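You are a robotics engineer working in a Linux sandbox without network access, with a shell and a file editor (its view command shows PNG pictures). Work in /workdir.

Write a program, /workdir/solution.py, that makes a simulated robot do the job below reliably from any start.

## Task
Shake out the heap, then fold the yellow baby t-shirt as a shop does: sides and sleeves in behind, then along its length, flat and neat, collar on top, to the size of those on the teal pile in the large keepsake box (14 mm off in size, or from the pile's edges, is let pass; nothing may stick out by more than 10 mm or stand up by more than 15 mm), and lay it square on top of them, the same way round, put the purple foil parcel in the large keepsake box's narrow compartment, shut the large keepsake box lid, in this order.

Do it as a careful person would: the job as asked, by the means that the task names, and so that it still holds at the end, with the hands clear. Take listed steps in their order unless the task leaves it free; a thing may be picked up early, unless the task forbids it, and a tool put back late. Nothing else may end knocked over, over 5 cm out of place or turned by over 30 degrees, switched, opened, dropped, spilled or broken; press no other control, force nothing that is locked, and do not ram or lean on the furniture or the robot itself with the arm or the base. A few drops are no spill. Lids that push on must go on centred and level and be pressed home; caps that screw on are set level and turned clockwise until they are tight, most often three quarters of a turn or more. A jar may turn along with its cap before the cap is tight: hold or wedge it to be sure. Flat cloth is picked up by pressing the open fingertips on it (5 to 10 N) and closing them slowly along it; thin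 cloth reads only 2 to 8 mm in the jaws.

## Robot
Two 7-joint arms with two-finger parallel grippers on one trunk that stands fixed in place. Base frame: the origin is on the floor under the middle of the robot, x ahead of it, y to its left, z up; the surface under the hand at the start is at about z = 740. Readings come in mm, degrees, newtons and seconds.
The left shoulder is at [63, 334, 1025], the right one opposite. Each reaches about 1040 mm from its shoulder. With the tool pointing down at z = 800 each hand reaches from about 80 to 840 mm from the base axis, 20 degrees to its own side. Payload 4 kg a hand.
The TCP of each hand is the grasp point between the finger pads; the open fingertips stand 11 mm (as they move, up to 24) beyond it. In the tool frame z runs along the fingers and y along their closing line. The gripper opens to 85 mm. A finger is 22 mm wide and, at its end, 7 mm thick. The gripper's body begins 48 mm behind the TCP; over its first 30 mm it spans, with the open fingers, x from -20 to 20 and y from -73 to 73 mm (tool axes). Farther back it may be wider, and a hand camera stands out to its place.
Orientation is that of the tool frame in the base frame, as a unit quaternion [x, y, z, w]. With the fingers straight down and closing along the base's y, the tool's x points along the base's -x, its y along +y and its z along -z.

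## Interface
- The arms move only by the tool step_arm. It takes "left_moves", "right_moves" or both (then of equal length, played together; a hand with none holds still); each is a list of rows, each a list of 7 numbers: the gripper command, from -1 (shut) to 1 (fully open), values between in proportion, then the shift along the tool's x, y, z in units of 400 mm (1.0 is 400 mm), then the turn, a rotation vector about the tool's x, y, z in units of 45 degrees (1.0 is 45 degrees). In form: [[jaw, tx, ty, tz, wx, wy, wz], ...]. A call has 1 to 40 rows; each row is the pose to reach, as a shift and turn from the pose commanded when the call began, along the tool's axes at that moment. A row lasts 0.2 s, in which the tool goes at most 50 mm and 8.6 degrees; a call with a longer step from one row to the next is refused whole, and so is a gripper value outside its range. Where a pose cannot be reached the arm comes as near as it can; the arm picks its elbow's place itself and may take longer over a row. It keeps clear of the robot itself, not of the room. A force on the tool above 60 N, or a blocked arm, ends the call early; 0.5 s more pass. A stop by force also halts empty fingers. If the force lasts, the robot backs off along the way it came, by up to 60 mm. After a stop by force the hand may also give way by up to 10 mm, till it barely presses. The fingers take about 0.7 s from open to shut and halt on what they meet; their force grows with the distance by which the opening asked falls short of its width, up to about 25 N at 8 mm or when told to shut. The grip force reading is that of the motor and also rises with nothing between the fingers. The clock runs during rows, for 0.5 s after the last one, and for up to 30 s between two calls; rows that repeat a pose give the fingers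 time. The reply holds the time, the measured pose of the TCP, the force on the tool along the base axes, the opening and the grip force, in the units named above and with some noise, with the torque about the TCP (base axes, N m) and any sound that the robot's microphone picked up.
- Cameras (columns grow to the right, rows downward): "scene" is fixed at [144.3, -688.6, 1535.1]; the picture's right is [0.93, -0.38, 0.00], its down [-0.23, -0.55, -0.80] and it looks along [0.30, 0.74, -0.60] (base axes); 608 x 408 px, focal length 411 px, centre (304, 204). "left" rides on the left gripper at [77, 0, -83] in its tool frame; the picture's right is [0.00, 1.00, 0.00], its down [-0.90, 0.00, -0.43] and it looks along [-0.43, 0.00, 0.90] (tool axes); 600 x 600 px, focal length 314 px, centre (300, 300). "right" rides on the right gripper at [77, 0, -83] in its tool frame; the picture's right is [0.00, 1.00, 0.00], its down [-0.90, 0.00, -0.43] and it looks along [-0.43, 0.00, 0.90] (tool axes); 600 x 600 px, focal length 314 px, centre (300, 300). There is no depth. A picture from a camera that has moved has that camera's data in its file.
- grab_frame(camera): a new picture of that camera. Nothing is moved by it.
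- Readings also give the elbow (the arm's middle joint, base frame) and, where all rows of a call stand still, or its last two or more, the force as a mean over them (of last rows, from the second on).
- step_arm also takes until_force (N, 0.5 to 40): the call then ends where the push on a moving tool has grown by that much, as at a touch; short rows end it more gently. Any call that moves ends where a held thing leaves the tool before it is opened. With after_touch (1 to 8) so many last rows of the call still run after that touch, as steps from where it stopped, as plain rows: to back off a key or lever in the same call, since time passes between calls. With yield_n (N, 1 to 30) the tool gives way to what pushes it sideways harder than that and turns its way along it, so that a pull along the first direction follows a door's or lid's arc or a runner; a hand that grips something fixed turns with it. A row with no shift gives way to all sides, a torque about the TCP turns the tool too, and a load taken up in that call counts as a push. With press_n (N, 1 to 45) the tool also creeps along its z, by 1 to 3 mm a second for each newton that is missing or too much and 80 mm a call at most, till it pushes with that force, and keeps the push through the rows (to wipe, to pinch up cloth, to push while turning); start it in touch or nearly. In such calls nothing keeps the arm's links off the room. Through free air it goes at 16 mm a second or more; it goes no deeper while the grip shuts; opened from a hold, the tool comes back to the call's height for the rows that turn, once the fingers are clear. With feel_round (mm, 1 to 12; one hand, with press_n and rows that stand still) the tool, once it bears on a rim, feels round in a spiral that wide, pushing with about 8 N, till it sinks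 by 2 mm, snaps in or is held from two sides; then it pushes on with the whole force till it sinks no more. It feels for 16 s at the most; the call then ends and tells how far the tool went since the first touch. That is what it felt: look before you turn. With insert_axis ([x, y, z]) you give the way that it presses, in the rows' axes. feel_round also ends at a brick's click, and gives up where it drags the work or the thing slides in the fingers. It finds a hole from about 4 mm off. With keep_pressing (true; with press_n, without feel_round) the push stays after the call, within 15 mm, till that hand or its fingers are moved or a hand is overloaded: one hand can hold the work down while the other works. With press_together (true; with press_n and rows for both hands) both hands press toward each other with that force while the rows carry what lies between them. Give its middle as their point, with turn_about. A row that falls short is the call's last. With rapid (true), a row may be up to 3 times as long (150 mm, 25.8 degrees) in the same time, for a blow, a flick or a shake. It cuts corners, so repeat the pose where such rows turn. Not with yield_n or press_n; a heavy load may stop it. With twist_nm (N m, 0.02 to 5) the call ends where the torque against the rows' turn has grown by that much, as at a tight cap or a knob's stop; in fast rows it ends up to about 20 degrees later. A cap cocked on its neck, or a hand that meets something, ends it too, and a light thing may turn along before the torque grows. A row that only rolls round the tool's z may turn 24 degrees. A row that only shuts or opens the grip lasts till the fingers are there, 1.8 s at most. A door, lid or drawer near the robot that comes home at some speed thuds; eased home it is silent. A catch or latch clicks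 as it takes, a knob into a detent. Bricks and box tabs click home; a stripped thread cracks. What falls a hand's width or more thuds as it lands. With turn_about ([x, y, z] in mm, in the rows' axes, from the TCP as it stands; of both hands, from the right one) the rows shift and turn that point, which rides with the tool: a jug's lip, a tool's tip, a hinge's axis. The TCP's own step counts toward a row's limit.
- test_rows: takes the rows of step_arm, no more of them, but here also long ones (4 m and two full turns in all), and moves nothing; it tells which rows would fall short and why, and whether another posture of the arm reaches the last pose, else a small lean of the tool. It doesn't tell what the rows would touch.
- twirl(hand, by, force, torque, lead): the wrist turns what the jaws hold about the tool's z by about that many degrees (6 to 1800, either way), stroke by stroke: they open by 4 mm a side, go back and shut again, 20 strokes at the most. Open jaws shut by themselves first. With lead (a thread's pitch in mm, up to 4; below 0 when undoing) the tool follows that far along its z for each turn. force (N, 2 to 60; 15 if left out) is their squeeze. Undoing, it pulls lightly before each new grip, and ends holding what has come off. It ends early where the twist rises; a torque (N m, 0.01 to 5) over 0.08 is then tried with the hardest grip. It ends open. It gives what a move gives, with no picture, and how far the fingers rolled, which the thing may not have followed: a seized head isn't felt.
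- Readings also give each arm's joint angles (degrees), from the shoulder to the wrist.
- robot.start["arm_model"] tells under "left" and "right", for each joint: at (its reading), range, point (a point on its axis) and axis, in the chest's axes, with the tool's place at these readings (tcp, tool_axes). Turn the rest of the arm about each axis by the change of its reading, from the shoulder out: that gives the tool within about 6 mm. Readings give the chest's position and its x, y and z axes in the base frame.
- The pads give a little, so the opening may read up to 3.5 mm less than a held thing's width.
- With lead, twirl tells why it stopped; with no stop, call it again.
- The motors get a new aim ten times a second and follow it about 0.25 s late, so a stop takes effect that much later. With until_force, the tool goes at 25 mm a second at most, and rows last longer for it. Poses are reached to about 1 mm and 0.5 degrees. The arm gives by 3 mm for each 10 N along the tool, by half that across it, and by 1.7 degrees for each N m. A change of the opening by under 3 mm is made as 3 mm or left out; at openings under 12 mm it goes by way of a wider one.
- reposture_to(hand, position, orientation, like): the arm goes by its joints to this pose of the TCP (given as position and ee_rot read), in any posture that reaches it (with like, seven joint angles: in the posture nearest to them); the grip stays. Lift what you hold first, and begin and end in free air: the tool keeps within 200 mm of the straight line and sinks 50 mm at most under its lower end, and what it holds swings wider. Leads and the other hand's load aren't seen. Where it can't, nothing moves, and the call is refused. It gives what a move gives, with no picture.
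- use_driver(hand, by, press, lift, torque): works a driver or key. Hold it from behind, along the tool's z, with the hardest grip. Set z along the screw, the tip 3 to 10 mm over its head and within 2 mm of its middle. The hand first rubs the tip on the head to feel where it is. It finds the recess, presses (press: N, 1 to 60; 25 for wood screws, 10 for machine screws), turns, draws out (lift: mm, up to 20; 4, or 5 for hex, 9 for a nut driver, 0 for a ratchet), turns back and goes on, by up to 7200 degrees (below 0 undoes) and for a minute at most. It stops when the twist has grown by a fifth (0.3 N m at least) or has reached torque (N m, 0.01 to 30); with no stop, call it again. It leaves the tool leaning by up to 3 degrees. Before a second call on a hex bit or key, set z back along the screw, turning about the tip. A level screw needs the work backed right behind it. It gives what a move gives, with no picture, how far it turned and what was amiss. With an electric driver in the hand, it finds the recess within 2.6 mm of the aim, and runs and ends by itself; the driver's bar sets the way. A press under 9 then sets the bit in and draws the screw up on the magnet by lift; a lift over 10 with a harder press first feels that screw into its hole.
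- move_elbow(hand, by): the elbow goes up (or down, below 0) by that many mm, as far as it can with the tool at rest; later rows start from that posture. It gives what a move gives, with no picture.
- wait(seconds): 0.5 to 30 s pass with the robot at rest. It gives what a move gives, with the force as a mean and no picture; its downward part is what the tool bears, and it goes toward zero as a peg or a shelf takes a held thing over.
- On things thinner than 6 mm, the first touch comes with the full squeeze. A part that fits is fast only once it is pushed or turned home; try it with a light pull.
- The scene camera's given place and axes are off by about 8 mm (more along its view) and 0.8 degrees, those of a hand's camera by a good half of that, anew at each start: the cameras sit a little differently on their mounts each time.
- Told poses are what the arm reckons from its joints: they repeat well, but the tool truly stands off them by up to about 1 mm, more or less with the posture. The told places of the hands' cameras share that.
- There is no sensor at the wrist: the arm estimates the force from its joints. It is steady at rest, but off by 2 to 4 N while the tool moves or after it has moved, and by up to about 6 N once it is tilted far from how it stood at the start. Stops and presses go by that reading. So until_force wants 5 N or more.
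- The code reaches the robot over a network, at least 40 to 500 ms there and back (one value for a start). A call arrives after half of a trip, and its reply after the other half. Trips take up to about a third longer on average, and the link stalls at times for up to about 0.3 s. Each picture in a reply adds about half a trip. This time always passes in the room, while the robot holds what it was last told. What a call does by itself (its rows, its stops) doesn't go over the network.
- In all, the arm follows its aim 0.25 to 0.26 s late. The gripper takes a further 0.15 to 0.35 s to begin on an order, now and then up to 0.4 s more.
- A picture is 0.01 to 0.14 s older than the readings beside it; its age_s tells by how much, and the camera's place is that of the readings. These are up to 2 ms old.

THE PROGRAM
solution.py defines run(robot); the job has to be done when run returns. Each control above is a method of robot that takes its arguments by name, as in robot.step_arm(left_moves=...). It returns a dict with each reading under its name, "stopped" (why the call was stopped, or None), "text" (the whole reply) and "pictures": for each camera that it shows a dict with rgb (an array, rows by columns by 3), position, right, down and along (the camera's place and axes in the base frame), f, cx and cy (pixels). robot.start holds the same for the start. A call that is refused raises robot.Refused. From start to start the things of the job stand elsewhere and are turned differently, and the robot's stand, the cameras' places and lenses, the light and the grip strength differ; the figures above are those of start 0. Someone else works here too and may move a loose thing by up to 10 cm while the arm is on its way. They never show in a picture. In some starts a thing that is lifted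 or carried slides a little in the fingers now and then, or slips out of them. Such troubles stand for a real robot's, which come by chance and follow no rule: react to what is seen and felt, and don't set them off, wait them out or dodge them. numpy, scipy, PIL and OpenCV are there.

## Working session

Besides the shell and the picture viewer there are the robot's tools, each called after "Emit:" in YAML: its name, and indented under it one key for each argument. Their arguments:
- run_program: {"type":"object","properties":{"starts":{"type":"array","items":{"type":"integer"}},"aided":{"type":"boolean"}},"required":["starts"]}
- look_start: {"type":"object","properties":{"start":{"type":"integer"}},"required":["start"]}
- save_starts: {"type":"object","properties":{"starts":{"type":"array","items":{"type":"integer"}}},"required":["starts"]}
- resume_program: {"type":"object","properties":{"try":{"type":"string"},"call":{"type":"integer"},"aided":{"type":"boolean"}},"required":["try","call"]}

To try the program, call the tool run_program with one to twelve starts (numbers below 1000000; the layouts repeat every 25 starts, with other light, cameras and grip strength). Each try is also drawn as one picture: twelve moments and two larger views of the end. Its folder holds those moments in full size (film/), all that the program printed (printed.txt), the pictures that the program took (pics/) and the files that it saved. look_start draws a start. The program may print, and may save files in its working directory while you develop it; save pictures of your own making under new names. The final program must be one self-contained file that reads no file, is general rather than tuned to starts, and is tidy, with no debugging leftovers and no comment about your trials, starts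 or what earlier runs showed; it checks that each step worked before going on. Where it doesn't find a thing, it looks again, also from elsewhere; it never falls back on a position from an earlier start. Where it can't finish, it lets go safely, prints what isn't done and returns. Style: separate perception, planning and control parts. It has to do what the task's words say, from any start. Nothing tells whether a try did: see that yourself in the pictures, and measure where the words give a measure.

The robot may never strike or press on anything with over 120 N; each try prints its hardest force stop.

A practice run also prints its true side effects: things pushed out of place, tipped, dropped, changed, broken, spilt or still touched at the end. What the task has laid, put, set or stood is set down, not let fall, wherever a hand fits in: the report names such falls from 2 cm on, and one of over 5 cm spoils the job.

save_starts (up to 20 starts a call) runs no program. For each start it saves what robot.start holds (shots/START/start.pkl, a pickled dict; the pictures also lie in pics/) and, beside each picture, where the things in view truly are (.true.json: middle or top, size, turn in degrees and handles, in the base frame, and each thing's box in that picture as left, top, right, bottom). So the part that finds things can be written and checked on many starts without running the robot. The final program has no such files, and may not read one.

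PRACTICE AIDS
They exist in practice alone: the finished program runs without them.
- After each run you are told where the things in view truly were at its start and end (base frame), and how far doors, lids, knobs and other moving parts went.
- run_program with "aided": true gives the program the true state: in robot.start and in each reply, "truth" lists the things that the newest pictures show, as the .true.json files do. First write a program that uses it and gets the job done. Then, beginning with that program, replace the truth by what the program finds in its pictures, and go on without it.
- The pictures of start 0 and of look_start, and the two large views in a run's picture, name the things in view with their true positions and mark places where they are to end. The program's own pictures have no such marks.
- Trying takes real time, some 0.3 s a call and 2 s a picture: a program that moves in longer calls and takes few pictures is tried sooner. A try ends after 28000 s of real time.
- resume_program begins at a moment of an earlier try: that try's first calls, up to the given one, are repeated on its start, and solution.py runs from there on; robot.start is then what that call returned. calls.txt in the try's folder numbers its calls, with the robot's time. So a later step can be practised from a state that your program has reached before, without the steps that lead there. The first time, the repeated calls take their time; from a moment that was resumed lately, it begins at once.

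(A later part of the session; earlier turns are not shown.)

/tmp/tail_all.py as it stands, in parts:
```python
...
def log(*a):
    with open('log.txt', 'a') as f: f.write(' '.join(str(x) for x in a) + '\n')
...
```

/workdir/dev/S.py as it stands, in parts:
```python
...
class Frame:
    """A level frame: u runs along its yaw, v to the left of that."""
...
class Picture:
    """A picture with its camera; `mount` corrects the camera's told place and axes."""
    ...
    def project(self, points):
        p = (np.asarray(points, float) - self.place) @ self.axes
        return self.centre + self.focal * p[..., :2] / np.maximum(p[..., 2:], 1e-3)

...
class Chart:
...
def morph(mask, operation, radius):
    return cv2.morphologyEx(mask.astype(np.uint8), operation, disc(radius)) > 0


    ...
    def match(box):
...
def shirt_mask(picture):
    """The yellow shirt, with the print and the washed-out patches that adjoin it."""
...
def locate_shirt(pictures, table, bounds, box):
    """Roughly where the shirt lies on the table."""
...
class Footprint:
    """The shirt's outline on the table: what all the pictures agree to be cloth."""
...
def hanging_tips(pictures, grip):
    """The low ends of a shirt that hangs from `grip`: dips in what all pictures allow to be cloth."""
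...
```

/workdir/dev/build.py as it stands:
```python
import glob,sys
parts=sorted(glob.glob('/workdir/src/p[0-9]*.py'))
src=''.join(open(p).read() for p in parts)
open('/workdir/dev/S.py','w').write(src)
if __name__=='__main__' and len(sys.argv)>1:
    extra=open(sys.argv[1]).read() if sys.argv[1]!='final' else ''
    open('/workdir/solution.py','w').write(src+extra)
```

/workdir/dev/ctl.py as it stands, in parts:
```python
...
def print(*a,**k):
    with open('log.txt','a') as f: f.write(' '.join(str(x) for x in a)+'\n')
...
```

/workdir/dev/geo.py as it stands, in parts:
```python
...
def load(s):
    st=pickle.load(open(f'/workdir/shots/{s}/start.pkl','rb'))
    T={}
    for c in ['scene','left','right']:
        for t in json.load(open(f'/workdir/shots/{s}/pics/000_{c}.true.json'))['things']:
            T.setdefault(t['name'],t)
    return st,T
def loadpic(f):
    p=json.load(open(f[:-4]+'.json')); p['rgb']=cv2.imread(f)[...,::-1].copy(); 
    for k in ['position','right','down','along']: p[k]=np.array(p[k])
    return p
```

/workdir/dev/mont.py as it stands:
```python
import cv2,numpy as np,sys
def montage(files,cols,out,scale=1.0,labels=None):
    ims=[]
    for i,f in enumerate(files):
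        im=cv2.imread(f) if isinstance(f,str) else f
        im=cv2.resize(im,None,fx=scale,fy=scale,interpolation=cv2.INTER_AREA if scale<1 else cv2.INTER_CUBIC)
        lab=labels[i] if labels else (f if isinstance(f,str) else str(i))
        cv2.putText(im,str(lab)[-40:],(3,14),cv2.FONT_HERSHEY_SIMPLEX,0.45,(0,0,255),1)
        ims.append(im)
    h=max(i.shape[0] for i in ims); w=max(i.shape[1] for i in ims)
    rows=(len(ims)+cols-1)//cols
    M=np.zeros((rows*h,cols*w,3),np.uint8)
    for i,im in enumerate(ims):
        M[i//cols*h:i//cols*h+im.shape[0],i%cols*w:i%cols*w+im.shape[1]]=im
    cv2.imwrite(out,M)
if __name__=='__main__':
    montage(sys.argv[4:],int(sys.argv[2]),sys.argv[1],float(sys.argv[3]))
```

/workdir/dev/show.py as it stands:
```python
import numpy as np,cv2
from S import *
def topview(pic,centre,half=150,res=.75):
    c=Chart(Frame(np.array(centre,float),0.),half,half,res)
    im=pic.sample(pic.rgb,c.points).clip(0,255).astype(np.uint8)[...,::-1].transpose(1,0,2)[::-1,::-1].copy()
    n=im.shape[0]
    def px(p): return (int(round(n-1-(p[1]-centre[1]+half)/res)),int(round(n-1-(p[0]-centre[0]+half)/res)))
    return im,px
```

```bash
cd /workdir; cat > dev/lg.py <<'E'
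import sys,glob,re
d=sorted(glob.glob(f'/workdir/runs/*_start{sys.argv[1]}'))[-1]; a,b=int(sys.argv[2]),int(sys.argv[3]); q=len(sys.argv)>4
for l in open(d+'/log.txt'):
    m=re.match(r'(\d+) ',l)
    if m and a<=int(m.group(1))<=b:
        l=re.sub(r'-?\d+\.\d*(?=[ \]])',lambda m:m.group(0) if 0 else '%g'%round(float(m.group(0)),1 if abs(float(m.group(0)))<10 or 730<float(m.group(0))<830 else 0),l)
        l=re.sub(r' +',' ',l).replace('[ ','[').replace(' ]',']')
        if not q: l=re.sub(r' q\[[^\]]*\]','',l)
        l=re.sub(r'<[a-z_]+<[a-z_]+','',l)
        print(l.strip()[:330])
E
python3 dev/lg.py 2000 1 57 q
```

```text
1 [8|7] survey repo 0 l[400 365 1230 -0.2 11 0.3] F[-1.2 -0.8 0] w85 el1 q[-10 -2 -3 71 -1 100 7]
2 [16|14] survey repo 0 r[400 -365 1230 0.2 11 -0.1] F[1 -0.1 1.1] w85 el1 q[-11 -2 -3 71 -2 100 7]
3 [16|15] overviews<survey step 1 l[400 365 1230 -0.2 11 0.3] F[-0.4 0.1 -1.3] w85 el1 q[-10 -2 -3 71 -1 100 7] r[400 -365 1230 0.2 11 -0.1] F[0.8 -0.2 1.3] w85 el1 q[-11 -2 -3 71 -2 100 7]
4 [16|17] overviews<survey PIC left
5 [16|18] overviews<survey PIC right
6 [19|21] overviews<survey step 10 l[450 365 1150 80 11 -0.1] F[-0.9 0.3 -0.2] w85 el2 q[-10 2 -3 82 -1 85 -74] r[450 -365 1150 -80 11 -0.1] F[0.5 0.4 -0.2] w85 el2 q[-10 2 -4 82 -1 85 -74]
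7 [19|22] overviews<survey PIC left
8 [19|24] overviews<survey PIC right
9 [24|29] overviews<survey step 20 l[450 250 1150 -80 11 0.1] F[-0.3 0.5 -0.4] w85 el7 q[-1 4 -16 80 4 85 65] r[450 -250 1150 80 11 -0.1] F[1 0.2 0.4] w85 el8 q[-2 4 -17 81 4 85 65]
10 [24|31] overviews<survey PIC left
11 [24|33] overviews<survey PIC right
12 [34|65] inspect<survey step 14 l[341 230 1170 20 -0 0.1] F[1 0.4 -1] w85 el3 q[2 -1 -16 80 0 101 -39] r[472 -327 933 0.9 7.8 -0.2] F[0.6 -0.3 1.6] w85 el10 q[-4 14 -5 108 2 50 -1]
13 [34|66] inspect<survey PIC right
14 [37|69] inspect<survey step 9 l[341 230 1170 20 0.1 0.1] F[-0.4 -1 -0.4] w85 el3 q[2 -1 -16 80 0 101 -39] r[515 -383 934 60 0.2 8.1] F[0 0.2 0.8] w85 el41 q[-24 27 -17 90 0 65 69]
15 [37|70] inspect<survey PIC right
16 [41|74] inspect<survey step 12 l[497 697 934 22 8 -0.1] F[-0.9 0.6 -1] w85 el13 q[-39 35 7 75 -11 65 27] r[340 -230 1170 -20 0.2 0.2] F[1.1 -0.7 0.7] w85 el2 q[0 -1 -18 81 -1 100 -39]
17 [41|75] inspect<survey PIC left
18 [44|79] inspect<survey step 8 l[534 362 933 0.3 7.9 -0.1] F[-2 -0.3 0.5] w85 el4 q[-5 22 0 97 -1 53 4] r[340 -230 1170 -20 0.2 0.2] F[0.5 -0.2 0] w85 el2 q[0 -1 -18 81 -1 100 -39]
19 [44|80] inspect<survey PIC left
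20 [45|81] feel_table<survey step 3 l[546 362 795 -0.1 -0.1 0.1] F[-0.6 -0.5 0.5] w0 el4 q[-4 39 0 96 0 45 4]
21 [46|83] feel_table<survey step 1 l[546 361 759.7 0 0 0.1] F[-1.3 0.1 -0.5] w0 el5 q[-4 43 0 97 0 40 4]
22 [49|87] feel_table<survey step 14 l[546 362 739.5 0 0 0.1] F[-1.7 -0.3 0.4] w0 el5 q[-4 45 0 98 0 37 4] STOP stopped in row 10 (left hand): the force on the tool changed by as much as was asked; the commanded pose now lies on the row's line, as far along as the tool got
23 [50|89] feel_table<survey step 2 l[546 362 794.7 0 0.1 0.1] F[0.4 0.6 0.2] w0 el5 q[-4 39 0 96 0 45 4]
24 [54|95] inspect step 9 l[340 317 1169 20 0.5 -0] F[-0.8 -0.4 -0.4] w85 el1 q[3 -4 0 84 0 100 -23] r[444 -40 1108 -8.2 8 0] F[1.2 0 1.3] w85 el49 q[23 20 -28 69 15 88 -57]
25 [54|97] inspect PIC right
26 [63|119] inspect step 7 l[340 230 1169 20 0.2 -0.1] F[-0.6 1.6 -0.9] w85 el2 q[10 -2 -9 81 0 100 -39] r[472 -326 974 0.8 8.1 0.3] F[1.6 0.3 1.2] w85 el24 q[-15 12 -18 104 4 57 -4]
27 [63|121] inspect PIC right
28 [64|122] inspect step 3 l[340 230 1169 20 0.2 -0.1] F[-0.9 1.1 -0.1] w85 el2 q[10 -2 -9 81 0 100 -39] r[441 -389 953 0.8 16 16] F[1.3 1 -0.1] w85 el52 q[-62 13 -40 115 -18 48 35]
29 [64|124] inspect PIC right
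30 [67|134] take_cloth step 9 l[340 230 1169 20 -0.1 -0.2] F[-0.7 1 -0.4] w40 el2 q[10 -1 -9 81 0 101 -39] r[498 -412 799.7 49 -0.1 0.2] F[-0.6 1 0.7] w40 el87 q[-29 38 -28 103 24 44 38]
31 [75|241] take_cloth step 10 r[502 -413 741.4 48 1 0.1] F[1.6 -2.5 10] w5.2 el83 q[-26 44 -23 106 28 35 34]
32 [82|324] hang_by step 30 l[340 510 1169 20 -0 0.1] F[-0.7 -0.4 1] w40 el4 q[-14 3 20 77 -1 100 14] r[481 150 1251 90 15 53] F[-0.6 -0.8 -1.3] w4.8 el112 q[-8 23 -63 74 -7 45 50]
33 [88|377] catch_other_cuff step 24 l[591 384 915 -90 -0.1 -90] F[-3.4 2.8 0.2] w85 el58 q[-43 80 -19 50 -51 110 130]
34 [88|380] catch_other_cuff PIC left
35 [89|391] catch_other_cuff step 3 l[481 385 914 -90 0.7 -90] F[-2.6 2.7 0.5] w85 el82 q[-54 72 -20 76 -42 102 144]
36 [89|393] catch_other_cuff PIC left
37 [90|403] catch_other_cuff step 3 l[371 385 915 -90 0.4 -90] F[-2 1.2 -1.7] w85 el99 q[-65 68 -22 93 -32 97 152]
38 [90|405] catch_other_cuff PIC left
39 [95|436] catch_other_cuff step 17 l[564 -6.2 835 -90 -0.7 -90] F[-4 9.3 13] w58 el184 q[-23 85 -40 86 -59 58 153]
40 [96|447] catch_other_cuff step 1 l[561 -11 834 -90 -0.2 -90] F[-4.1 0.5 0.6] w0 el188 q[-23 84 -40 87 -60 57 154] STOP stopped in row 1 (left hand): the held thing left the tool; the commanded pose is now the measured one !! stopped in row 1 (left hand): the held thing left the tool; the commanded pose is now the measured one
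41 [98|467] step 1 l[561 -11 835 -90 -0.2 -90] F[-4.4 0.5 0.2] w60 el188 q[-23 84 -40 87 -60 57 154] r[481 150 1251 90 15 53] F[-0.3 -0.3 -1.8] w60 el112 q[-8 23 -63 74 -7 45 49]
42 [99|473] step 2 l[561 -10 894 -90 -0.2 -90] F[-2.8 0.6 -0.9] w60 el193 q[-24 78 -43 91 -61 56 150] r[481 149 1311 90 14 53] F[-0.6 0.6 -2.8] w60 el99 q[-4 23 -60 62 -5 56 45]
43 [105|483] inspect step 27 l[494 663 917 38 7.9 7.5] F[-0.6 -0.2 0.2] w85 el60 q[-19 31 27 89 -16 53 13] r[339 -230 1169 -20 0.2 0.2] F[-0.2 0.7 0.6] w85 el7 q[-19 -1 -37 81 -1 100 -38]
44 [105|485] inspect PIC left
45 [106|486] move_parcel<stow_parcel step 3 l[548 710 815.8 35 0.1 -0.2] F[-1 0.2 0.2] w75 el56 q[-28 53 23 63 -20 67 15] r[339 -230 1169 -20 0.2 0.2] F[0.5 1 -0.3] w75 el7 q[-19 -1 -37 80 -1 100 -38]
46 [106|487] move_parcel<stow_parcel PIC left
47 [108|489] move_parcel<stow_parcel step 3 l[547 710 755.4 35 -0 -0.3] F[-1.7 0.3 -2.2] w75 el56 q[-28 58 21 66 -21 60 16]
48 [109|490] move_parcel<stow_parcel step 1 l[548 710 756.5 35 -0 -0.3] F[-0.8 0.5 0.7] w30 el56 q[-28 58 21 66 -21 60 16]
49 [110|492] step 1 l[547 710 755.3 35 -0 -0.3] F[-1.3 -0.1 -0.8] w60 el56 q[-28 58 21 66 -21 60 16] r[338 -230 1169 -20 0 0.2] F[1 0.7 -0.3] w60 el6 q[-19 -1 -37 80 -1 100 -38]
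50 [112|493] step 2 l[548 710 815.6 35 -0 -0.3] F[-1.1 -0.6 -0.6] w60 el59 q[-28 54 24 63 -21 67 15] r[338 -230 1229 -20 0.2 0.2] F[0.4 0.2 0.1] w60 el7 q[-17 2 -38 67 1 112 -41]
51 [116|498] shut_lid step 17 l[705 165 1052 96 -8.8 -80] F[-2.9 1.2 -0.6] w60 el10 q[-14 69 -2 33 -74 106 -86] r[338 -476 1167 -20 0.2 0.3] F[-0.3 0.6 -0.7] w60 el1 q[-38 1 -10 79 0 100 8]
52 [118|500] shut_lid step 4 l[697 91 1040 96 -8.8 -80] F[-3.9 2.1 -0.8] w60 el12 q[-8 66 -3 44 -73 98 -81]
53 [119|501] shut_lid step 1 l[697 91 1039 96 -8.8 -80] F[-3.4 1.8 -0.6] w44 el12 q[-9 66 -3 44 -73 98 -81]
54 [123|506] shut_lid step 20 l[426 111 888 15 1.4 -89] F[-4.5 2.1 -0.5] w44 el54 q[-25 65 -10 116 -70 81 73]
55 [126|514] shut_lid step 10 l[419 167 855 6.3 0.8 -89] F[-3.9 1.7 -1.7] w44 el39 q[-30 70 -6 110 -62 84 82]
56 [130|518] inspect step 13 l[341 345 1168 20 0 -0.1] F[-1.9 -0.1 -0.4] w85 el2 q[-7 -4 -3 83 0 100 -16] r[440 -14 1108 -4.6 8 0.3] F[-0.2 0.1 1] w85 el83 q[18 25 -44 66 24 91 -62]
57 [130|519] inspect PIC right
```

View /workdir/runs/011_start2000/film.png

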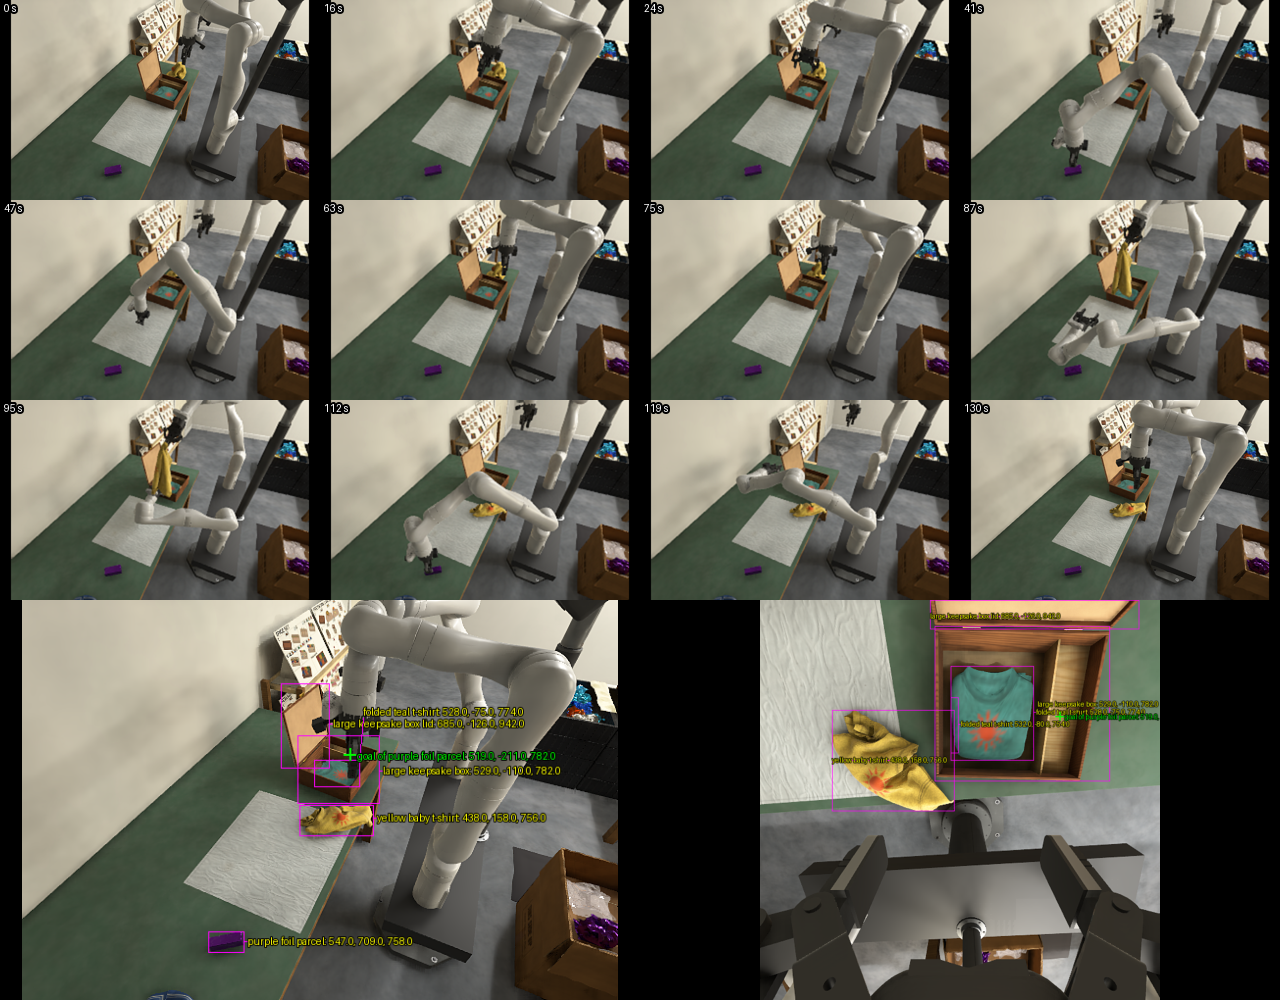

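```bash
cd /workdir && cat > dev/rr.py <<'E'
import sys,glob,pickle,numpy as np,cv2,os
sys.path.insert(0,'/workdir/dev')
import build
from S import *
from geo import loadpic
from mont import montage
from show import topview
np.set_printoptions(precision=1,suppress=True,linewidth=220)
SH='yellow baby t-shirt'
class Run:
    def __init__(s,n):
        s.n=n; s.dir=sorted(glob.glob(f'/workdir/runs/*_start{n}'))[-1]; s.rec=pickle.load(open(s.dir+'/rec.pkl','rb'))
    def file(s,r): return f"{s.dir}/pics/{r['n']:03d}_{r['cam']}.png"
    def pic(s,r): return Picture(loadpic(s.file(r)),r['mount'])
    def sel(s,*names): return [r for r in s.rec if all(n in r['where'] for n in names)]
    def st(s,r,k):
        v=r['state'][k]; return Frame(*v) if k in('box','pile','parcel','lane') and v is not None else v
    def fp(s,r):
        p=s.pic(r); a=(s.st(r,'bounds'),s.st(r,'box')); m=locate_shirt([p],s.st(r,'table'),*a); return Footprint([p],m,*a)
def starts(k): return sorted(int(d.split('start')[1]) for d in glob.glob(f'/workdir/runs/{k:03d}_start*'))
E
cat > dev/t21.py <<'E'
from rr import *
ims=[];labs=[]
for n in starts(11):
    R=Run(n); rs=R.sel('catch_other_cuff')[:3]
    if not rs: continue
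    P=[R.pic(r) for r in rs]; g=rs[0]['pose']['right'][:3]; t=rs[-1]['truth'].get(SH) or rs[1]['truth'].get(SH)
    tips=hanging_tips(P,g); oc=np.array(t['own_corners'])-g
    print(n,g,'tips',[(x-g).round() for x in tips],'truth sleeve',oc[3].round(),'hems',oc[0].round(),oc[1].round())
    if n in(2000,2003,2016,2008):
        for p in P:
            im=p.raw['rgb'][...,::-1].copy(); m=shirt_mask(p); im[m&~morph(m,cv2.MORPH_ERODE,1)]=(255,0,0)
            for k,c in enumerate(t['own_corners']): cv2.circle(im,tuple(p.project(c).astype(int)),4,(0,0,255) if k==3 else (0,255,0),1)
            ims.append(im[:400]); labs.append(n)
montage(ims,3,'/workdir/view/a.png',.72,labs)
E
cd dev && python3 t21.py | sed 's/array//g'; cd ..; for n in 2007 2008 2012 2014 2011; do grep -h "move_parcel" runs/011_start$n/log.txt | grep " step 1 " | sed 's/.*F\[/F[/' | cut -c1-32 | tr '\n' '|'; echo; done
```

```text
F[-2.9  2.2  1.4] w35.5 el14 q[-|F[-0.4 -1.   1.1] w45.5 el4 q[20|F[0.9 0.5 1.1] w34.8 el9 q[ 47  |F[-0.6  3.5 -0.3] w44.8 el12 q[ |
F[ 0.9 -0.8  3.9] w34.3 el69 q[ |F[-0.4  2.6  0.2] w45.2 el97 q[-|
F[1.4 1.7 3.3] w36.9 el6 q[-20  |F[ 0.  -1.  -0.4] w46.0 el7 q[ 1|F[-1.9 -0.4  2. ] w36.4 el13 q[ |F[-1.2  2.5 -0.3] w43.9 el37 q[ |
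F[0.9 0.6 3.7] w36.3 el134 q[-10|F[-0.5  3.1  0. ] w44.8 el208 q[|
F[-1.9 -0.9  2. ] w28.3 el87 q[ |Traceback (most recent call last):
  File "/workdir/dev/t21.py", line 6, in <module>
    P=[R.pic(r) for r in rs]; g=rs[0]['pose']['right'][:3]; t=rs[-1]['truth'].get(SH) or rs[1]['truth'].get(SH)
       ~~~~~^^^
  File "/workdir/dev/rr.py", line 14, in pic
    def pic(s,r): return Picture(loadpic(s.file(r)),r['mount'])
                                 ~~~~~~~^^^^^^^^^^^
  File "/workdir/dev/geo.py", line 28, in loadpic
    p=json.load(open(f[:-4]+'.json')); p['rgb']=cv2.imread(f)[...,::-1].copy();
                ~~~~^^^^^^^^^^^^^^^^
FileNotFoundError: [Errno 2] No such file or directory: '/workdir/runs/011_start2000/pics/034_left.json'
```

View /workdir/view/a.png

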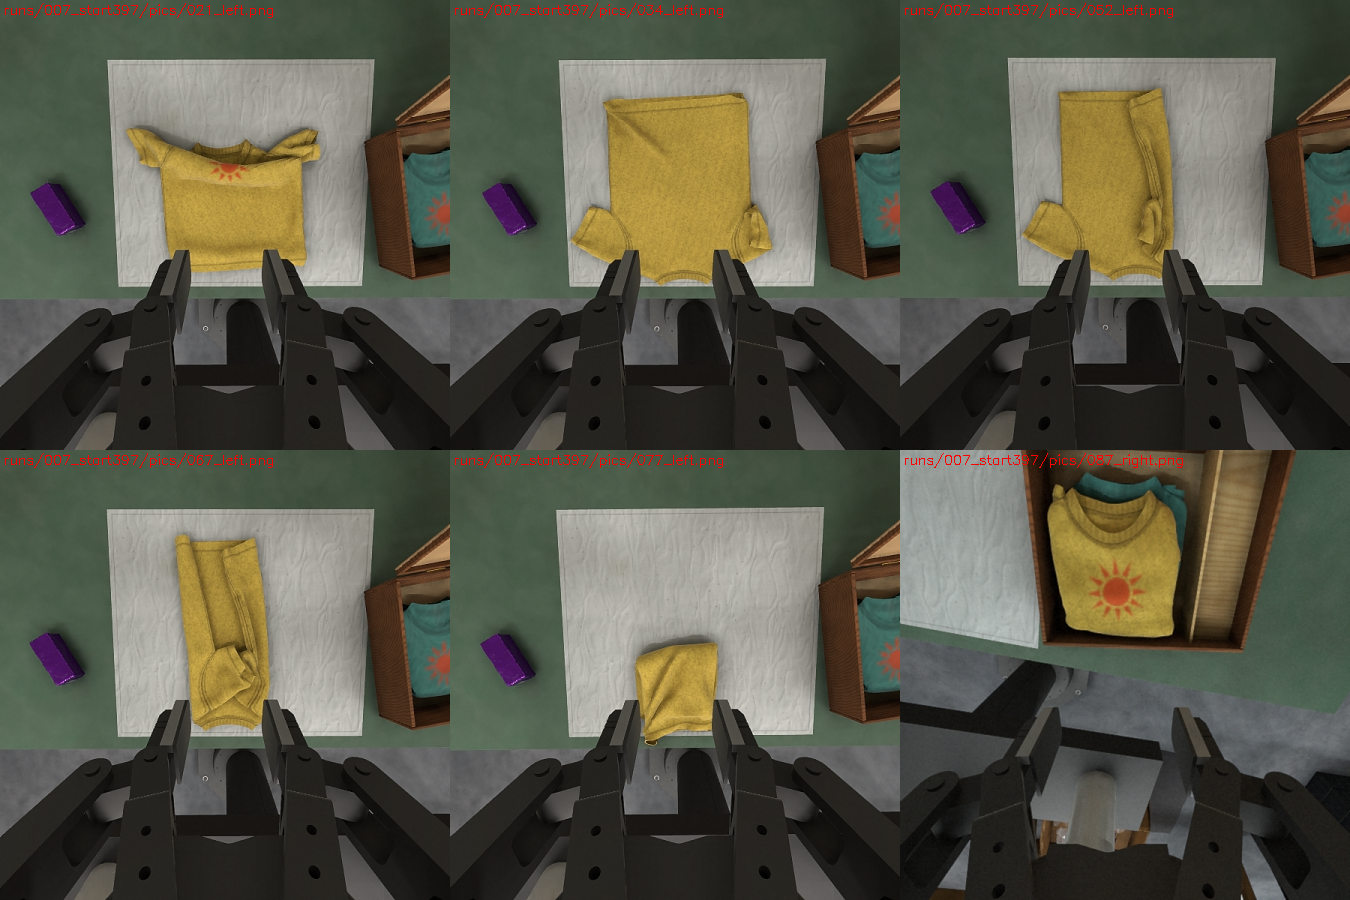

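```bash
cd /workdir && ls runs/011_start2000/pics | grep png | tr '\n' ' '; head -5 runs/011_start2000/calls.txt; cat runs/011_start2000/pics/*_left.json | head -c 600
```

```text
000_left.png 000_right.png 000_scene.png 006_left.png 007_right.png 009_left.png 010_right.png 013_left.png 014_right.png 017_right.png 019_right.png 022_left.png 024_left.png 032_right.png 035_right.png 037_right.png 045_left.png 047_left.png 049_left.png 057_left.png 059_left.png 073_right.png 1 7.6 s reposture_to
2 15.6 s reposture_to
3 16.4 s step_arm
4 16.4 s grab_frame
5 16.5 s grab_frame
{"position": [284.2, 108.3, 1261.9], "right": [-0.0025, 1.0, 0.0011], "down": [0.9021, 0.0018, 0.4315], "along": [0.4315, 0.0021, -0.9021], "f": 314.0, "cx": 300.0, "cy": 300.0, "age_s": 0.038}{"position": [455.5, 364.0, 1351.0], "right": [-0.0021, -1.0, -0.0058], "down": [-0.9686, 0.0005, 0.2484], "along": [-0.2484, 0.0062, -0.9686], "f": 314.0, "cx": 300.0, "cy": 300.0, "age_s": 0.035}{"position": [443.3, 440.6, 1258.3], "right": [0.9662, -0.173, 0.1913], "down": [-0.2368, -0.889, 0.3918], "along": [0.1023, -0.4238, -0.9], "f": 314.0, "cx": 300.0, "cy": 300.0, "age_s": 0.038}{"position": [44
```

```bash
cd /workdir/dev && python3 - <<'E'
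p=open('rr.py').read()
p=p.replace('''    def file(s,r): return f"{s.dir}/pics/{r['n']:03d}_{r['cam']}.png"''','''        fs=sorted((f for f in glob.glob(s.dir+'/pics/*.png') if '/000_' not in f),key=lambda f:int(os.path.basename(f).split('_')[0]))
        for r,f in zip(s.rec,fs): r['file']=f
    def file(s,r): return r['file']''')
open('rr.py','w').write(p)
E
python3 t21.py | sed 's/array//g'
```

```text
2000 [ 481.   150.  1249.5] tips [([ -53., -139., -450.]), ([  12., -136., -444.]), ([  15., -136., -444.]), ([  18., -136., -444.]), ([  80., -139., -450.])] truth sleeve [  51.   32. -333.] hems [ -62.   50. -324.] [  39.   31. -197.]
2003 [ 427.   150.  1249.4] tips [([  44., -139., -416.]), ([  72., -139., -416.]), ([ 119., -136., -391.]), ([ 114., -120., -391.]), ([ -60.,  -73., -367.])] truth sleeve [  45.   22. -349.] hems [ -62.   37. -362.] [  20.   28. -238.]
2005 [ 430.   145.5 1249.9] tips [([  -9., -138., -408.]), ([  99., -133., -383.]), ([  81.,  -74., -372.]), ([  64.,  -36., -376.]), ([ -69.,  -22., -371.]), ([  52.,   15., -369.])] truth sleeve [  38.   32. -358.] hems [ -66.   14. -368.] [  18.   34. -244.]
2007 [ 529.   150.  1249.7] tips [([ -53., -136., -404.]), ([  42., -136., -383.]), ([  36.,  -12., -368.]), ([  30.,   26., -366.])] truth sleeve [  25.   55. -351.] hems [ -69.    0. -361.] [  12.   42. -235.]
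2008 [ 382.   -60.  1250.2] tips [([ -19., -138., -351.]), ([  12.,  -97., -341.]), ([  76.,  -64., -366.]), ([ -73.,    5., -356.]), ([  39.,   24., -346.])] truth sleeve [  37.   25. -335.] hems [ -74.   31. -351.] [  26.   41. -230.]
2011 [ 478.   -60.  1249.6] tips [([  -8., -124., -374.]), ([  60., -104., -370.]), ([ -55.,  -96., -373.]), ([  55.,  -69., -372.]), ([  25.,   45., -365.])] truth sleeve [  27.   47. -353.] hems [ -61.   -6. -357.] [   9.   66. -230.]
2012 [ 529.   150.  1250.3] tips [([  26., -138., -409.]), ([  70., -122., -387.]), ([  69.,  -90., -386.]), ([ -58.,  -31., -370.])] truth sleeve [  43.   16. -353.] hems [ -66.   34. -366.] [  33.   35. -240.]
2014 [ 328.    64.9 1249.7] tips [([ -26., -137., -381.]), ([  31., -134., -376.]), ([ -71.,  -10., -365.]), ([  41.,   21., -360.])] truth sleeve [  37.   31. -349.] hems [ -71.   11. -367.] [  20.   46. -239.]
2016 [ 325.   150.  1249.8] tips [([  72., -136., -450.]), ([  75., -136., -450.]), ([  78., -136., -450.]), ([  81., -136., -450.]), ([  84., -136., -450.]), ([  87., -136., -450.]), ([  90., -136., -450.]), ([  93., -136., -450.]), ([  96., -136., -450.]), ([  99., -136., -450.]), ([ 102., -136., -450.]), ([ 105., -136., -450.]), ([ 108., -136., -450.]), ([ 111., -136., -450.]), ([ 114., -136., -450.]), ([ 116., -136., -450.]), ([ 118., -136., -450.]), ([ 120., -135., -450.]), ([ 122., -135., -450.]), ([ 124., -135., -450.]), ([ 125., -135., -450.]), ([ 127., -135., -450.]), ([ 128., -135., -450.]), ([ 130., -135., -450.]), ([ 131., -136., -450.]), ([ 133., -136., -450.]), ([  75., -134., -450.]), ([  78., -134., -450.]), ([  81., -134., -450.]), ([  84., -134., -450.]), ([  87., -134., -450.]), ([  90., -134., -450.]), ([  93., -134., -450.]), ([  96., -134., -450.]), ([  99., -134., -450.]),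 ([ 102., -134., -450.]), ([ 105., -134., -450.]), ([ 108., -134., -450.]), ([ 111., -134., -450.]), ([ 114., -134., -450.]), ([ 116., -134., -450.]), ([ 118., -134., -450.]), ([ 120., -134., -450.]), ([ 122., -134., -450.]), ([ 124., -134., -450.]), ([ 125., -134., -450.]), ([ 127., -134., -450.]), ([ 128., -134., -450.]), ([ 130., -134., -450.]), ([ 131., -134., -450.]), ([ 133., -134., -450.]), ([  78., -133., -450.]), ([  81., -133., -450.]), ([  84., -133., -450.]), ([  87., -133., -450.]), ([  90., -133., -450.]), ([  93., -133., -450.]), ([  96., -133., -450.]), ([  99., -133., -450.]), ([ 102., -133., -450.]), ([ 105., -133., -450.]), ([ 108., -133., -450.]), ([ 111., -133., -450.]), ([ 114., -133., -450.]), ([ 116., -133., -450.]), ([ 118., -133., -450.]), ([ 120., -132., -450.]), ([ 122., -132., -450.]), ([ 123., -132., -450.]), ([ 125., -132., -450.]), ([ 126., -132., -450.]), ([ 128., -132., -450.]), ([ 130., -133., -450.]), ([ 131., -133., -450.]), ([ 132., -133., -450.]), ([  78., -132., -450.]), ([  81., -132., -450.]), ([  84., -132., -450.]), ([  87., -132., -450.]), ([  90., -132., -450.]), ([  93., -132., -450.]), ([  96., -132., -450.]), ([  99., -132., -450.]), ([ 102., -132., -450.]), ([ 105., -132., -450.]), ([ 108., -132., -450.]), ([ 111., -132., -450.]), ([ 114., -132., -450.]), ([ 116., -131., -450.]), ([ 118., -131., -450.]), ([ 120., -131., -450.]), ([ 122., -131., -450.]), ([ 123., -131., -450.]), ([ 125., -131., -450.]), ([ 126., -131., -450.]), ([ 128., -131., -450.]), ([ 129., -131., -450.]), ([ 131., -131., -450.]), ([ 132., -131., -450.]), ([  87., -130., -450.]), ([  90., -130., -450.]), ([  93., -130., -450.]), ([  96., -130., -450.]), ([  99., -130., -450.]), ([ 102., -130., -450.]), ([ 105., -130., -450.]), ([ 108., -130., -450.]),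 ([ 111., -130., -450.]), ([ 114., -130., -450.]), ([ 116., -130., -450.]), ([ 118., -130., -450.]), ([ 120., -129., -450.]), ([ 122., -129., -450.]), ([ 123., -129., -450.]), ([ 125., -129., -450.]), ([ 126., -129., -450.]), ([ 128., -129., -450.]), ([ 129., -130., -450.]), ([ 131., -130., -450.]), ([ 132., -130., -450.]), ([  90., -128., -450.]), ([  93., -128., -450.]), ([  96., -128., -450.]), ([  99., -128., -450.]), ([ 102., -128., -450.]), ([ 105., -128., -450.]), ([ 108., -128., -450.]), ([ 111., -128., -450.]), ([ 114., -128., -450.]), ([ 116., -128., -450.]), ([ 118., -128., -450.]), ([ 120., -128., -450.]), ([ 122., -128., -450.]), ([ 123., -128., -450.]), ([ 125., -128., -450.]), ([ 126., -128., -450.]), ([ 128., -128., -450.]), ([ 129., -128., -450.]), ([ 131., -128., -450.]), ([ 132., -128., -450.]), ([  99., -127., -450.]), ([ 102., -127., -450.]), ([ 105., -127., -450.]), ([ 108., -127., -450.]), ([ 111., -127., -450.]), ([ 114., -127., -450.]), ([ 116., -127., -450.]), ([ 118., -127., -450.]), ([ 120., -126., -450.]), ([ 122., -126., -450.]), ([ 123., -126., -450.]), ([ 125., -126., -450.]), ([ 126., -126., -450.]), ([ 128., -126., -450.]), ([ 129., -126., -450.]), ([ 131., -127., -450.]), ([ 132., -127., -450.]), ([ 114., -125., -450.]), ([ 116., -125., -450.]), ([ 118., -125., -450.]), ([ 120., -125., -450.]), ([ 122., -125., -450.]), ([ 123., -125., -450.]), ([ 132., -125., -450.]), ([ 116., -123., -450.]), ([ 118., -123., -450.]), ([ 120., -123., -450.]), ([ 122., -123., -450.]), ([ 133.,  -84., -450.]), ([ 131.,  -81., -450.]), ([ 133.,  -81., -450.]), ([  29.,  -69., -450.]), ([  31.,  -69., -450.]), ([  33.,  -69., -450.]), ([  35.,  -69., -450.]), ([  36.,  -69., -450.]), ([  38.,  -70., -450.]), ([  41.,  -70., -450.]), ([  43.,  -70., -450.]),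 ([  45.,  -71., -450.]), ([  48.,  -71., -450.]), ([  52.,  -72., -450.]), ([  55.,  -72., -450.]), ([  58.,  -73., -450.]), ([  61.,  -73., -450.]), ([  64.,  -74., -450.]), ([  29.,  -67., -450.]), ([  31.,  -67., -450.]), ([  33.,  -67., -450.]), ([  34.,  -67., -450.]), ([  36.,  -68., -450.]), ([  38.,  -68., -450.]), ([  40.,  -68., -450.]), ([  43.,  -69., -450.]), ([  45.,  -69., -450.]), ([  48.,  -69., -450.]), ([  51.,  -69., -450.]), ([  54.,  -70., -450.]), ([  58.,  -70., -450.]), ([  61.,  -70., -450.]), ([  64.,  -71., -450.]), ([  29.,  -66., -450.]), ([  31.,  -66., -450.]), ([  32.,  -66., -450.]), ([  34.,  -66., -450.]), ([  36.,  -66., -450.]), ([  38.,  -66., -450.]), ([  40.,  -67., -450.]), ([  42.,  -67., -450.]), ([  45.,  -67., -450.]), ([  48.,  -67., -450.]), ([  51.,  -67., -450.]), ([  54.,  -67., -450.]), ([  57.,  -68., -450.]), ([  60.,  -68., -450.]), ([  63.,  -68., -450.]), ([  67.,  -69., -450.]), ([  70.,  -69., -450.]), ([  73.,  -69., -450.]), ([  76.,  -70., -450.]), ([  79.,  -70., -450.]), ([  82.,  -70., -450.]), ([  85.,  -71., -450.]), ([  88.,  -71., -450.]), ([  91.,  -71., -450.]), ([  94.,  -71., -450.]), ([  96.,  -71., -450.]), ([  29.,  -64., -450.]), ([  31.,  -64., -450.]), ([  32.,  -64., -450.]), ([  34.,  -64., -450.]), ([  36.,  -64., -450.]), ([  38.,  -65., -450.]), ([  40.,  -65., -450.]), ([  42.,  -66., -450.]), ([  45.,  -66., -450.]), ([  48.,  -66., -450.]), ([  51.,  -66., -450.]), ([  54.,  -66., -450.]), ([  57.,  -66., -450.]), ([  60.,  -66., -450.]), ([  63.,  -66., -450.]), ([  66.,  -66., -450.]), ([  69.,  -67., -450.]), ([  72.,  -67., -450.]), ([  76.,  -67., -450.]), ([  79.,  -67., -450.]), ([  82.,  -68., -450.]), ([  84.,  -68., -450.]), ([  87.,  -68., -450.]), ([  90.,  -68., -450.]),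 ([  93.,  -68., -450.]), ([  96.,  -68., -450.]), ([  29.,  -62., -450.]), ([  31.,  -62., -450.]), ([  32.,  -62., -450.]), ([  34.,  -63., -450.]), ([  36.,  -63., -450.]), ([  37.,  -63., -450.]), ([  40.,  -63., -450.]), ([  42.,  -64., -450.]), ([  45.,  -64., -450.]), ([  48.,  -64., -450.]), ([  51.,  -64., -450.]), ([  54.,  -64., -450.]), ([  57.,  -64., -450.]), ([  60.,  -64., -450.]), ([  63.,  -64., -450.]), ([  66.,  -64., -450.]), ([  69.,  -64., -450.]), ([  72.,  -64., -450.]), ([  75.,  -64., -450.]), ([  78.,  -65., -450.]), ([  81.,  -65., -450.]), ([  84.,  -65., -450.]), ([  87.,  -65., -450.]), ([  90.,  -65., -450.]), ([  93.,  -66., -450.]), ([  96.,  -66., -450.]), ([  29.,  -60., -450.]), ([  30.,  -60., -450.]), ([  32.,  -61., -450.]), ([  34.,  -61., -450.]), ([  35.,  -61., -450.]), ([  37.,  -61., -450.]), ([  39.,  -62., -450.]), ([  42.,  -62., -450.]), ([  45.,  -62., -450.]), ([  48.,  -62., -450.]), ([  51.,  -62., -450.]), ([  54.,  -62., -450.]), ([  57.,  -62., -450.]), ([  60.,  -62., -450.]), ([  63.,  -62., -450.]), ([  66.,  -62., -450.]), ([  69.,  -62., -450.]), ([  72.,  -62., -450.]), ([  75.,  -62., -450.]), ([  78.,  -62., -450.]), ([  81.,  -62., -450.]), ([  84.,  -62., -450.]), ([  87.,  -63., -450.]), ([  90.,  -63., -450.]), ([  93.,  -63., -450.]), ([  96.,  -63., -450.]), ([  27.,  -58., -450.]), ([  29.,  -58., -450.]), ([  30.,  -59., -450.]), ([  32.,  -59., -450.]), ([  33.,  -59., -450.]), ([  35.,  -59., -450.]), ([  37.,  -59., -450.]), ([  39.,  -60., -450.]), ([  42.,  -60., -450.]), ([  45.,  -60., -450.]), ([  48.,  -60., -450.]), ([  51.,  -60., -450.]), ([  54.,  -60., -450.]), ([  57.,  -60., -450.]), ([  60.,  -60., -450.]), ([  63.,  -60., -450.]), ([  66.,  -60., -450.]), ([  69.,  -60., -450.]),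 ([  72.,  -60., -450.]), ([  75.,  -60., -450.]), ([  78.,  -60., -450.]), ([  81.,  -60., -450.]), ([  84.,  -60., -450.]), ([  87.,  -60., -450.]), ([  90.,  -60., -450.]), ([  93.,  -60., -450.]), ([  96.,  -60., -450.]), ([  28.,  -56., -450.]), ([  30.,  -57., -450.]), ([  32.,  -57., -450.]), ([  33.,  -57., -450.]), ([  35.,  -57., -450.]), ([  37.,  -57., -450.]), ([  39.,  -57., -450.]), ([  42.,  -57., -450.]), ([  45.,  -57., -450.]), ([  48.,  -57., -450.]), ([  51.,  -57., -450.]), ([  54.,  -57., -450.]), ([  57.,  -57., -450.]), ([  60.,  -57., -450.]), ([  63.,  -57., -450.]), ([  66.,  -57., -450.]), ([  69.,  -57., -450.]), ([  72.,  -57., -450.]), ([  75.,  -57., -450.]), ([  78.,  -57., -450.]), ([  81.,  -57., -450.]), ([  84.,  -57., -450.]), ([  87.,  -57., -450.]), ([  90.,  -57., -450.]), ([  93.,  -57., -450.]), ([  96.,  -57., -450.]), ([  99.,  -57., -450.]), ([  28.,  -54., -450.]), ([  30.,  -54., -450.]), ([  32.,  -54., -450.]), ([  33.,  -54., -450.]), ([  35.,  -54., -450.]), ([  37.,  -54., -450.]), ([  39.,  -54., -450.]), ([  42.,  -54., -450.]), ([  45.,  -54., -450.]), ([  48.,  -54., -450.]), ([  51.,  -54., -450.]), ([  54.,  -54., -450.]), ([  57.,  -54., -450.]), ([  60.,  -54., -450.]), ([  63.,  -54., -450.]), ([  66.,  -54., -450.]), ([  69.,  -54., -450.]), ([  72.,  -54., -450.]), ([  75.,  -54., -450.]), ([  78.,  -54., -450.]), ([  81.,  -54., -450.]), ([  84.,  -54., -450.]), ([  87.,  -54., -450.]), ([  90.,  -54., -450.]), ([  93.,  -54., -450.]), ([  96.,  -54., -450.]), ([  99.,  -54., -450.]), ([ 102.,  -54., -450.]), ([  28.,  -51., -450.]), ([  30.,  -51., -450.]), ([  32.,  -51., -450.]), ([  33.,  -51., -450.]), ([  35.,  -51., -450.]), ([  37.,  -51., -450.]), ([  39.,  -51., -450.]), ([  42.,  -51., -450.]),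 ([  45.,  -51., -450.]), ([  48.,  -51., -450.]), ([  51.,  -51., -450.]), ([  54.,  -51., -450.]), ([  57.,  -51., -450.]), ([  60.,  -51., -450.]), ([  63.,  -51., -450.]), ([  66.,  -51., -450.]), ([  69.,  -51., -450.]), ([  72.,  -51., -450.]), ([  75.,  -51., -450.]), ([  78.,  -51., -450.]), ([  81.,  -51., -450.]), ([  84.,  -51., -450.]), ([  87.,  -51., -450.]), ([  90.,  -51., -450.]), ([  93.,  -51., -450.]), ([  96.,  -51., -450.]), ([  99.,  -51., -450.]), ([ 102.,  -51., -450.]), ([ 105.,  -51., -450.]), ([ 108.,  -51., -450.]), ([ 111.,  -51., -450.]), ([ 114.,  -51., -450.]), ([ 116.,  -51., -450.]), ([  29.,  -49., -450.]), ([  30.,  -49., -450.]), ([  32.,  -49., -450.]), ([  33.,  -48., -450.]), ([  35.,  -48., -450.]), ([  37.,  -48., -450.]), ([  39.,  -48., -450.]), ([  42.,  -48., -450.]), ([  45.,  -48., -450.]), ([  48.,  -48., -450.]), ([  51.,  -48., -450.]), ([  54.,  -48., -450.]), ([  57.,  -48., -450.]), ([  60.,  -48., -450.]), ([  63.,  -48., -450.]), ([  66.,  -48., -450.]), ([  69.,  -48., -450.]), ([  72.,  -48., -450.]), ([  75.,  -48., -450.]), ([  78.,  -48., -450.]), ([  81.,  -48., -450.]), ([  84.,  -48., -450.]), ([  87.,  -48., -450.]), ([  90.,  -48., -450.]), ([  93.,  -48., -450.]), ([  96.,  -48., -450.]), ([  99.,  -48., -450.]), ([ 102.,  -48., -450.]), ([ 105.,  -48., -450.]), ([ 108.,  -48., -450.]), ([ 111.,  -48., -450.]), ([ 114.,  -48., -450.]), ([  29.,  -46., -450.]), ([  30.,  -46., -450.]), ([  32.,  -46., -450.]), ([  33.,  -46., -450.]), ([  35.,  -46., -450.]), ([  37.,  -45., -450.]), ([  39.,  -45., -450.]), ([  42.,  -45., -450.]), ([  45.,  -45., -450.]), ([  48.,  -45., -450.]), ([  51.,  -45., -450.]), ([  54.,  -45., -450.]), ([  57.,  -45., -450.]), ([  60.,  -45., -450.]), ([  63.,  -45., -450.]),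 ([  66.,  -45., -450.]), ([  69.,  -45., -450.]), ([  72.,  -45., -450.]), ([  75.,  -45., -450.]), ([  78.,  -45., -450.]), ([  81.,  -45., -450.]), ([  84.,  -45., -450.]), ([  87.,  -45., -450.]), ([  90.,  -45., -450.]), ([  93.,  -45., -450.]), ([  96.,  -45., -450.]), ([  99.,  -45., -450.]), ([ 102.,  -45., -450.]), ([ 105.,  -45., -450.]), ([ 108.,  -45., -450.]), ([ 111.,  -45., -450.]), ([ 114.,  -45., -450.]), ([  30.,  -43., -450.]), ([  32.,  -43., -450.]), ([  34.,  -43., -450.]), ([  35.,  -43., -450.]), ([  37.,  -42., -450.]), ([  39.,  -42., -450.]), ([  42.,  -42., -450.]), ([  45.,  -42., -450.]), ([  48.,  -42., -450.]), ([  51.,  -42., -450.]), ([  54.,  -42., -450.]), ([  57.,  -42., -450.]), ([  60.,  -42., -450.]), ([  63.,  -42., -450.]), ([  66.,  -42., -450.]), ([  69.,  -42., -450.]), ([  72.,  -42., -450.]), ([  75.,  -42., -450.]), ([  78.,  -42., -450.]), ([  81.,  -42., -450.]), ([  84.,  -42., -450.]), ([  87.,  -42., -450.]), ([  90.,  -42., -450.]), ([  93.,  -42., -450.]), ([  96.,  -42., -450.]), ([  99.,  -42., -450.]), ([ 102.,  -42., -450.]), ([ 105.,  -42., -450.]), ([ 108.,  -42., -450.]), ([ 111.,  -42., -450.]), ([ 114.,  -42., -450.]), ([  31.,  -41., -450.]), ([  32.,  -41., -450.]), ([  34.,  -40., -450.]), ([  36.,  -40., -450.]), ([  38.,  -40., -450.]), ([  40.,  -39., -450.]), ([  42.,  -39., -450.]), ([  45.,  -39., -450.]), ([  48.,  -39., -450.]), ([  51.,  -39., -450.]), ([  54.,  -39., -450.]), ([  57.,  -39., -450.]), ([  60.,  -39., -450.]), ([  63.,  -39., -450.]), ([  66.,  -39., -450.]), ([  69.,  -39., -450.]), ([  96.,  -39., -450.]), ([  99.,  -39., -450.]), ([ 102.,  -39., -450.]), ([ 105.,  -39., -450.]), ([ 108.,  -39., -450.]), ([ 111.,  -39., -450.]), ([ 114.,  -39., -450.]), ([  32.,  -38., -450.]),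 ([  34.,  -38., -450.]), ([  36.,  -38., -450.]), ([  38.,  -37., -450.]), ([ 108.,  -36., -450.]), ([ 111.,  -36., -450.]), ([ 114.,  -36., -450.]), ([ 114.,  -33., -450.])] truth sleeve [  37.   40. -344.] hems [ -67.   -4. -360.] [  19.   61. -233.]
2019 [ 424.   150.  1249.7] tips [([  13., -136., -411.]), ([  36., -140., -395.]), ([  58.,  -77., -367.]), ([ -69.,  -38., -371.]), ([  59.,  -28., -375.])] truth sleeve [  38.   20. -355.] hems [ -76.   17. -366.] [  38.   50. -238.]
2022 [ 475.    30.5 1250. ] tips [([  -8., -139., -399.]), ([  88.,  -96., -366.]), ([ -58.,  -28., -362.]), ([  63.,    6., -358.])] truth sleeve [  51.   23. -348.] hems [ -67.   39. -358.] [  12.   24. -237.]
2023 [ 475.   150.  1250.1] tips [([  20.,  -17., -338.])] truth sleeve [   8.   -6. -331.] hems [  19.   92. -321.] [  15.   -4. -200.]
```

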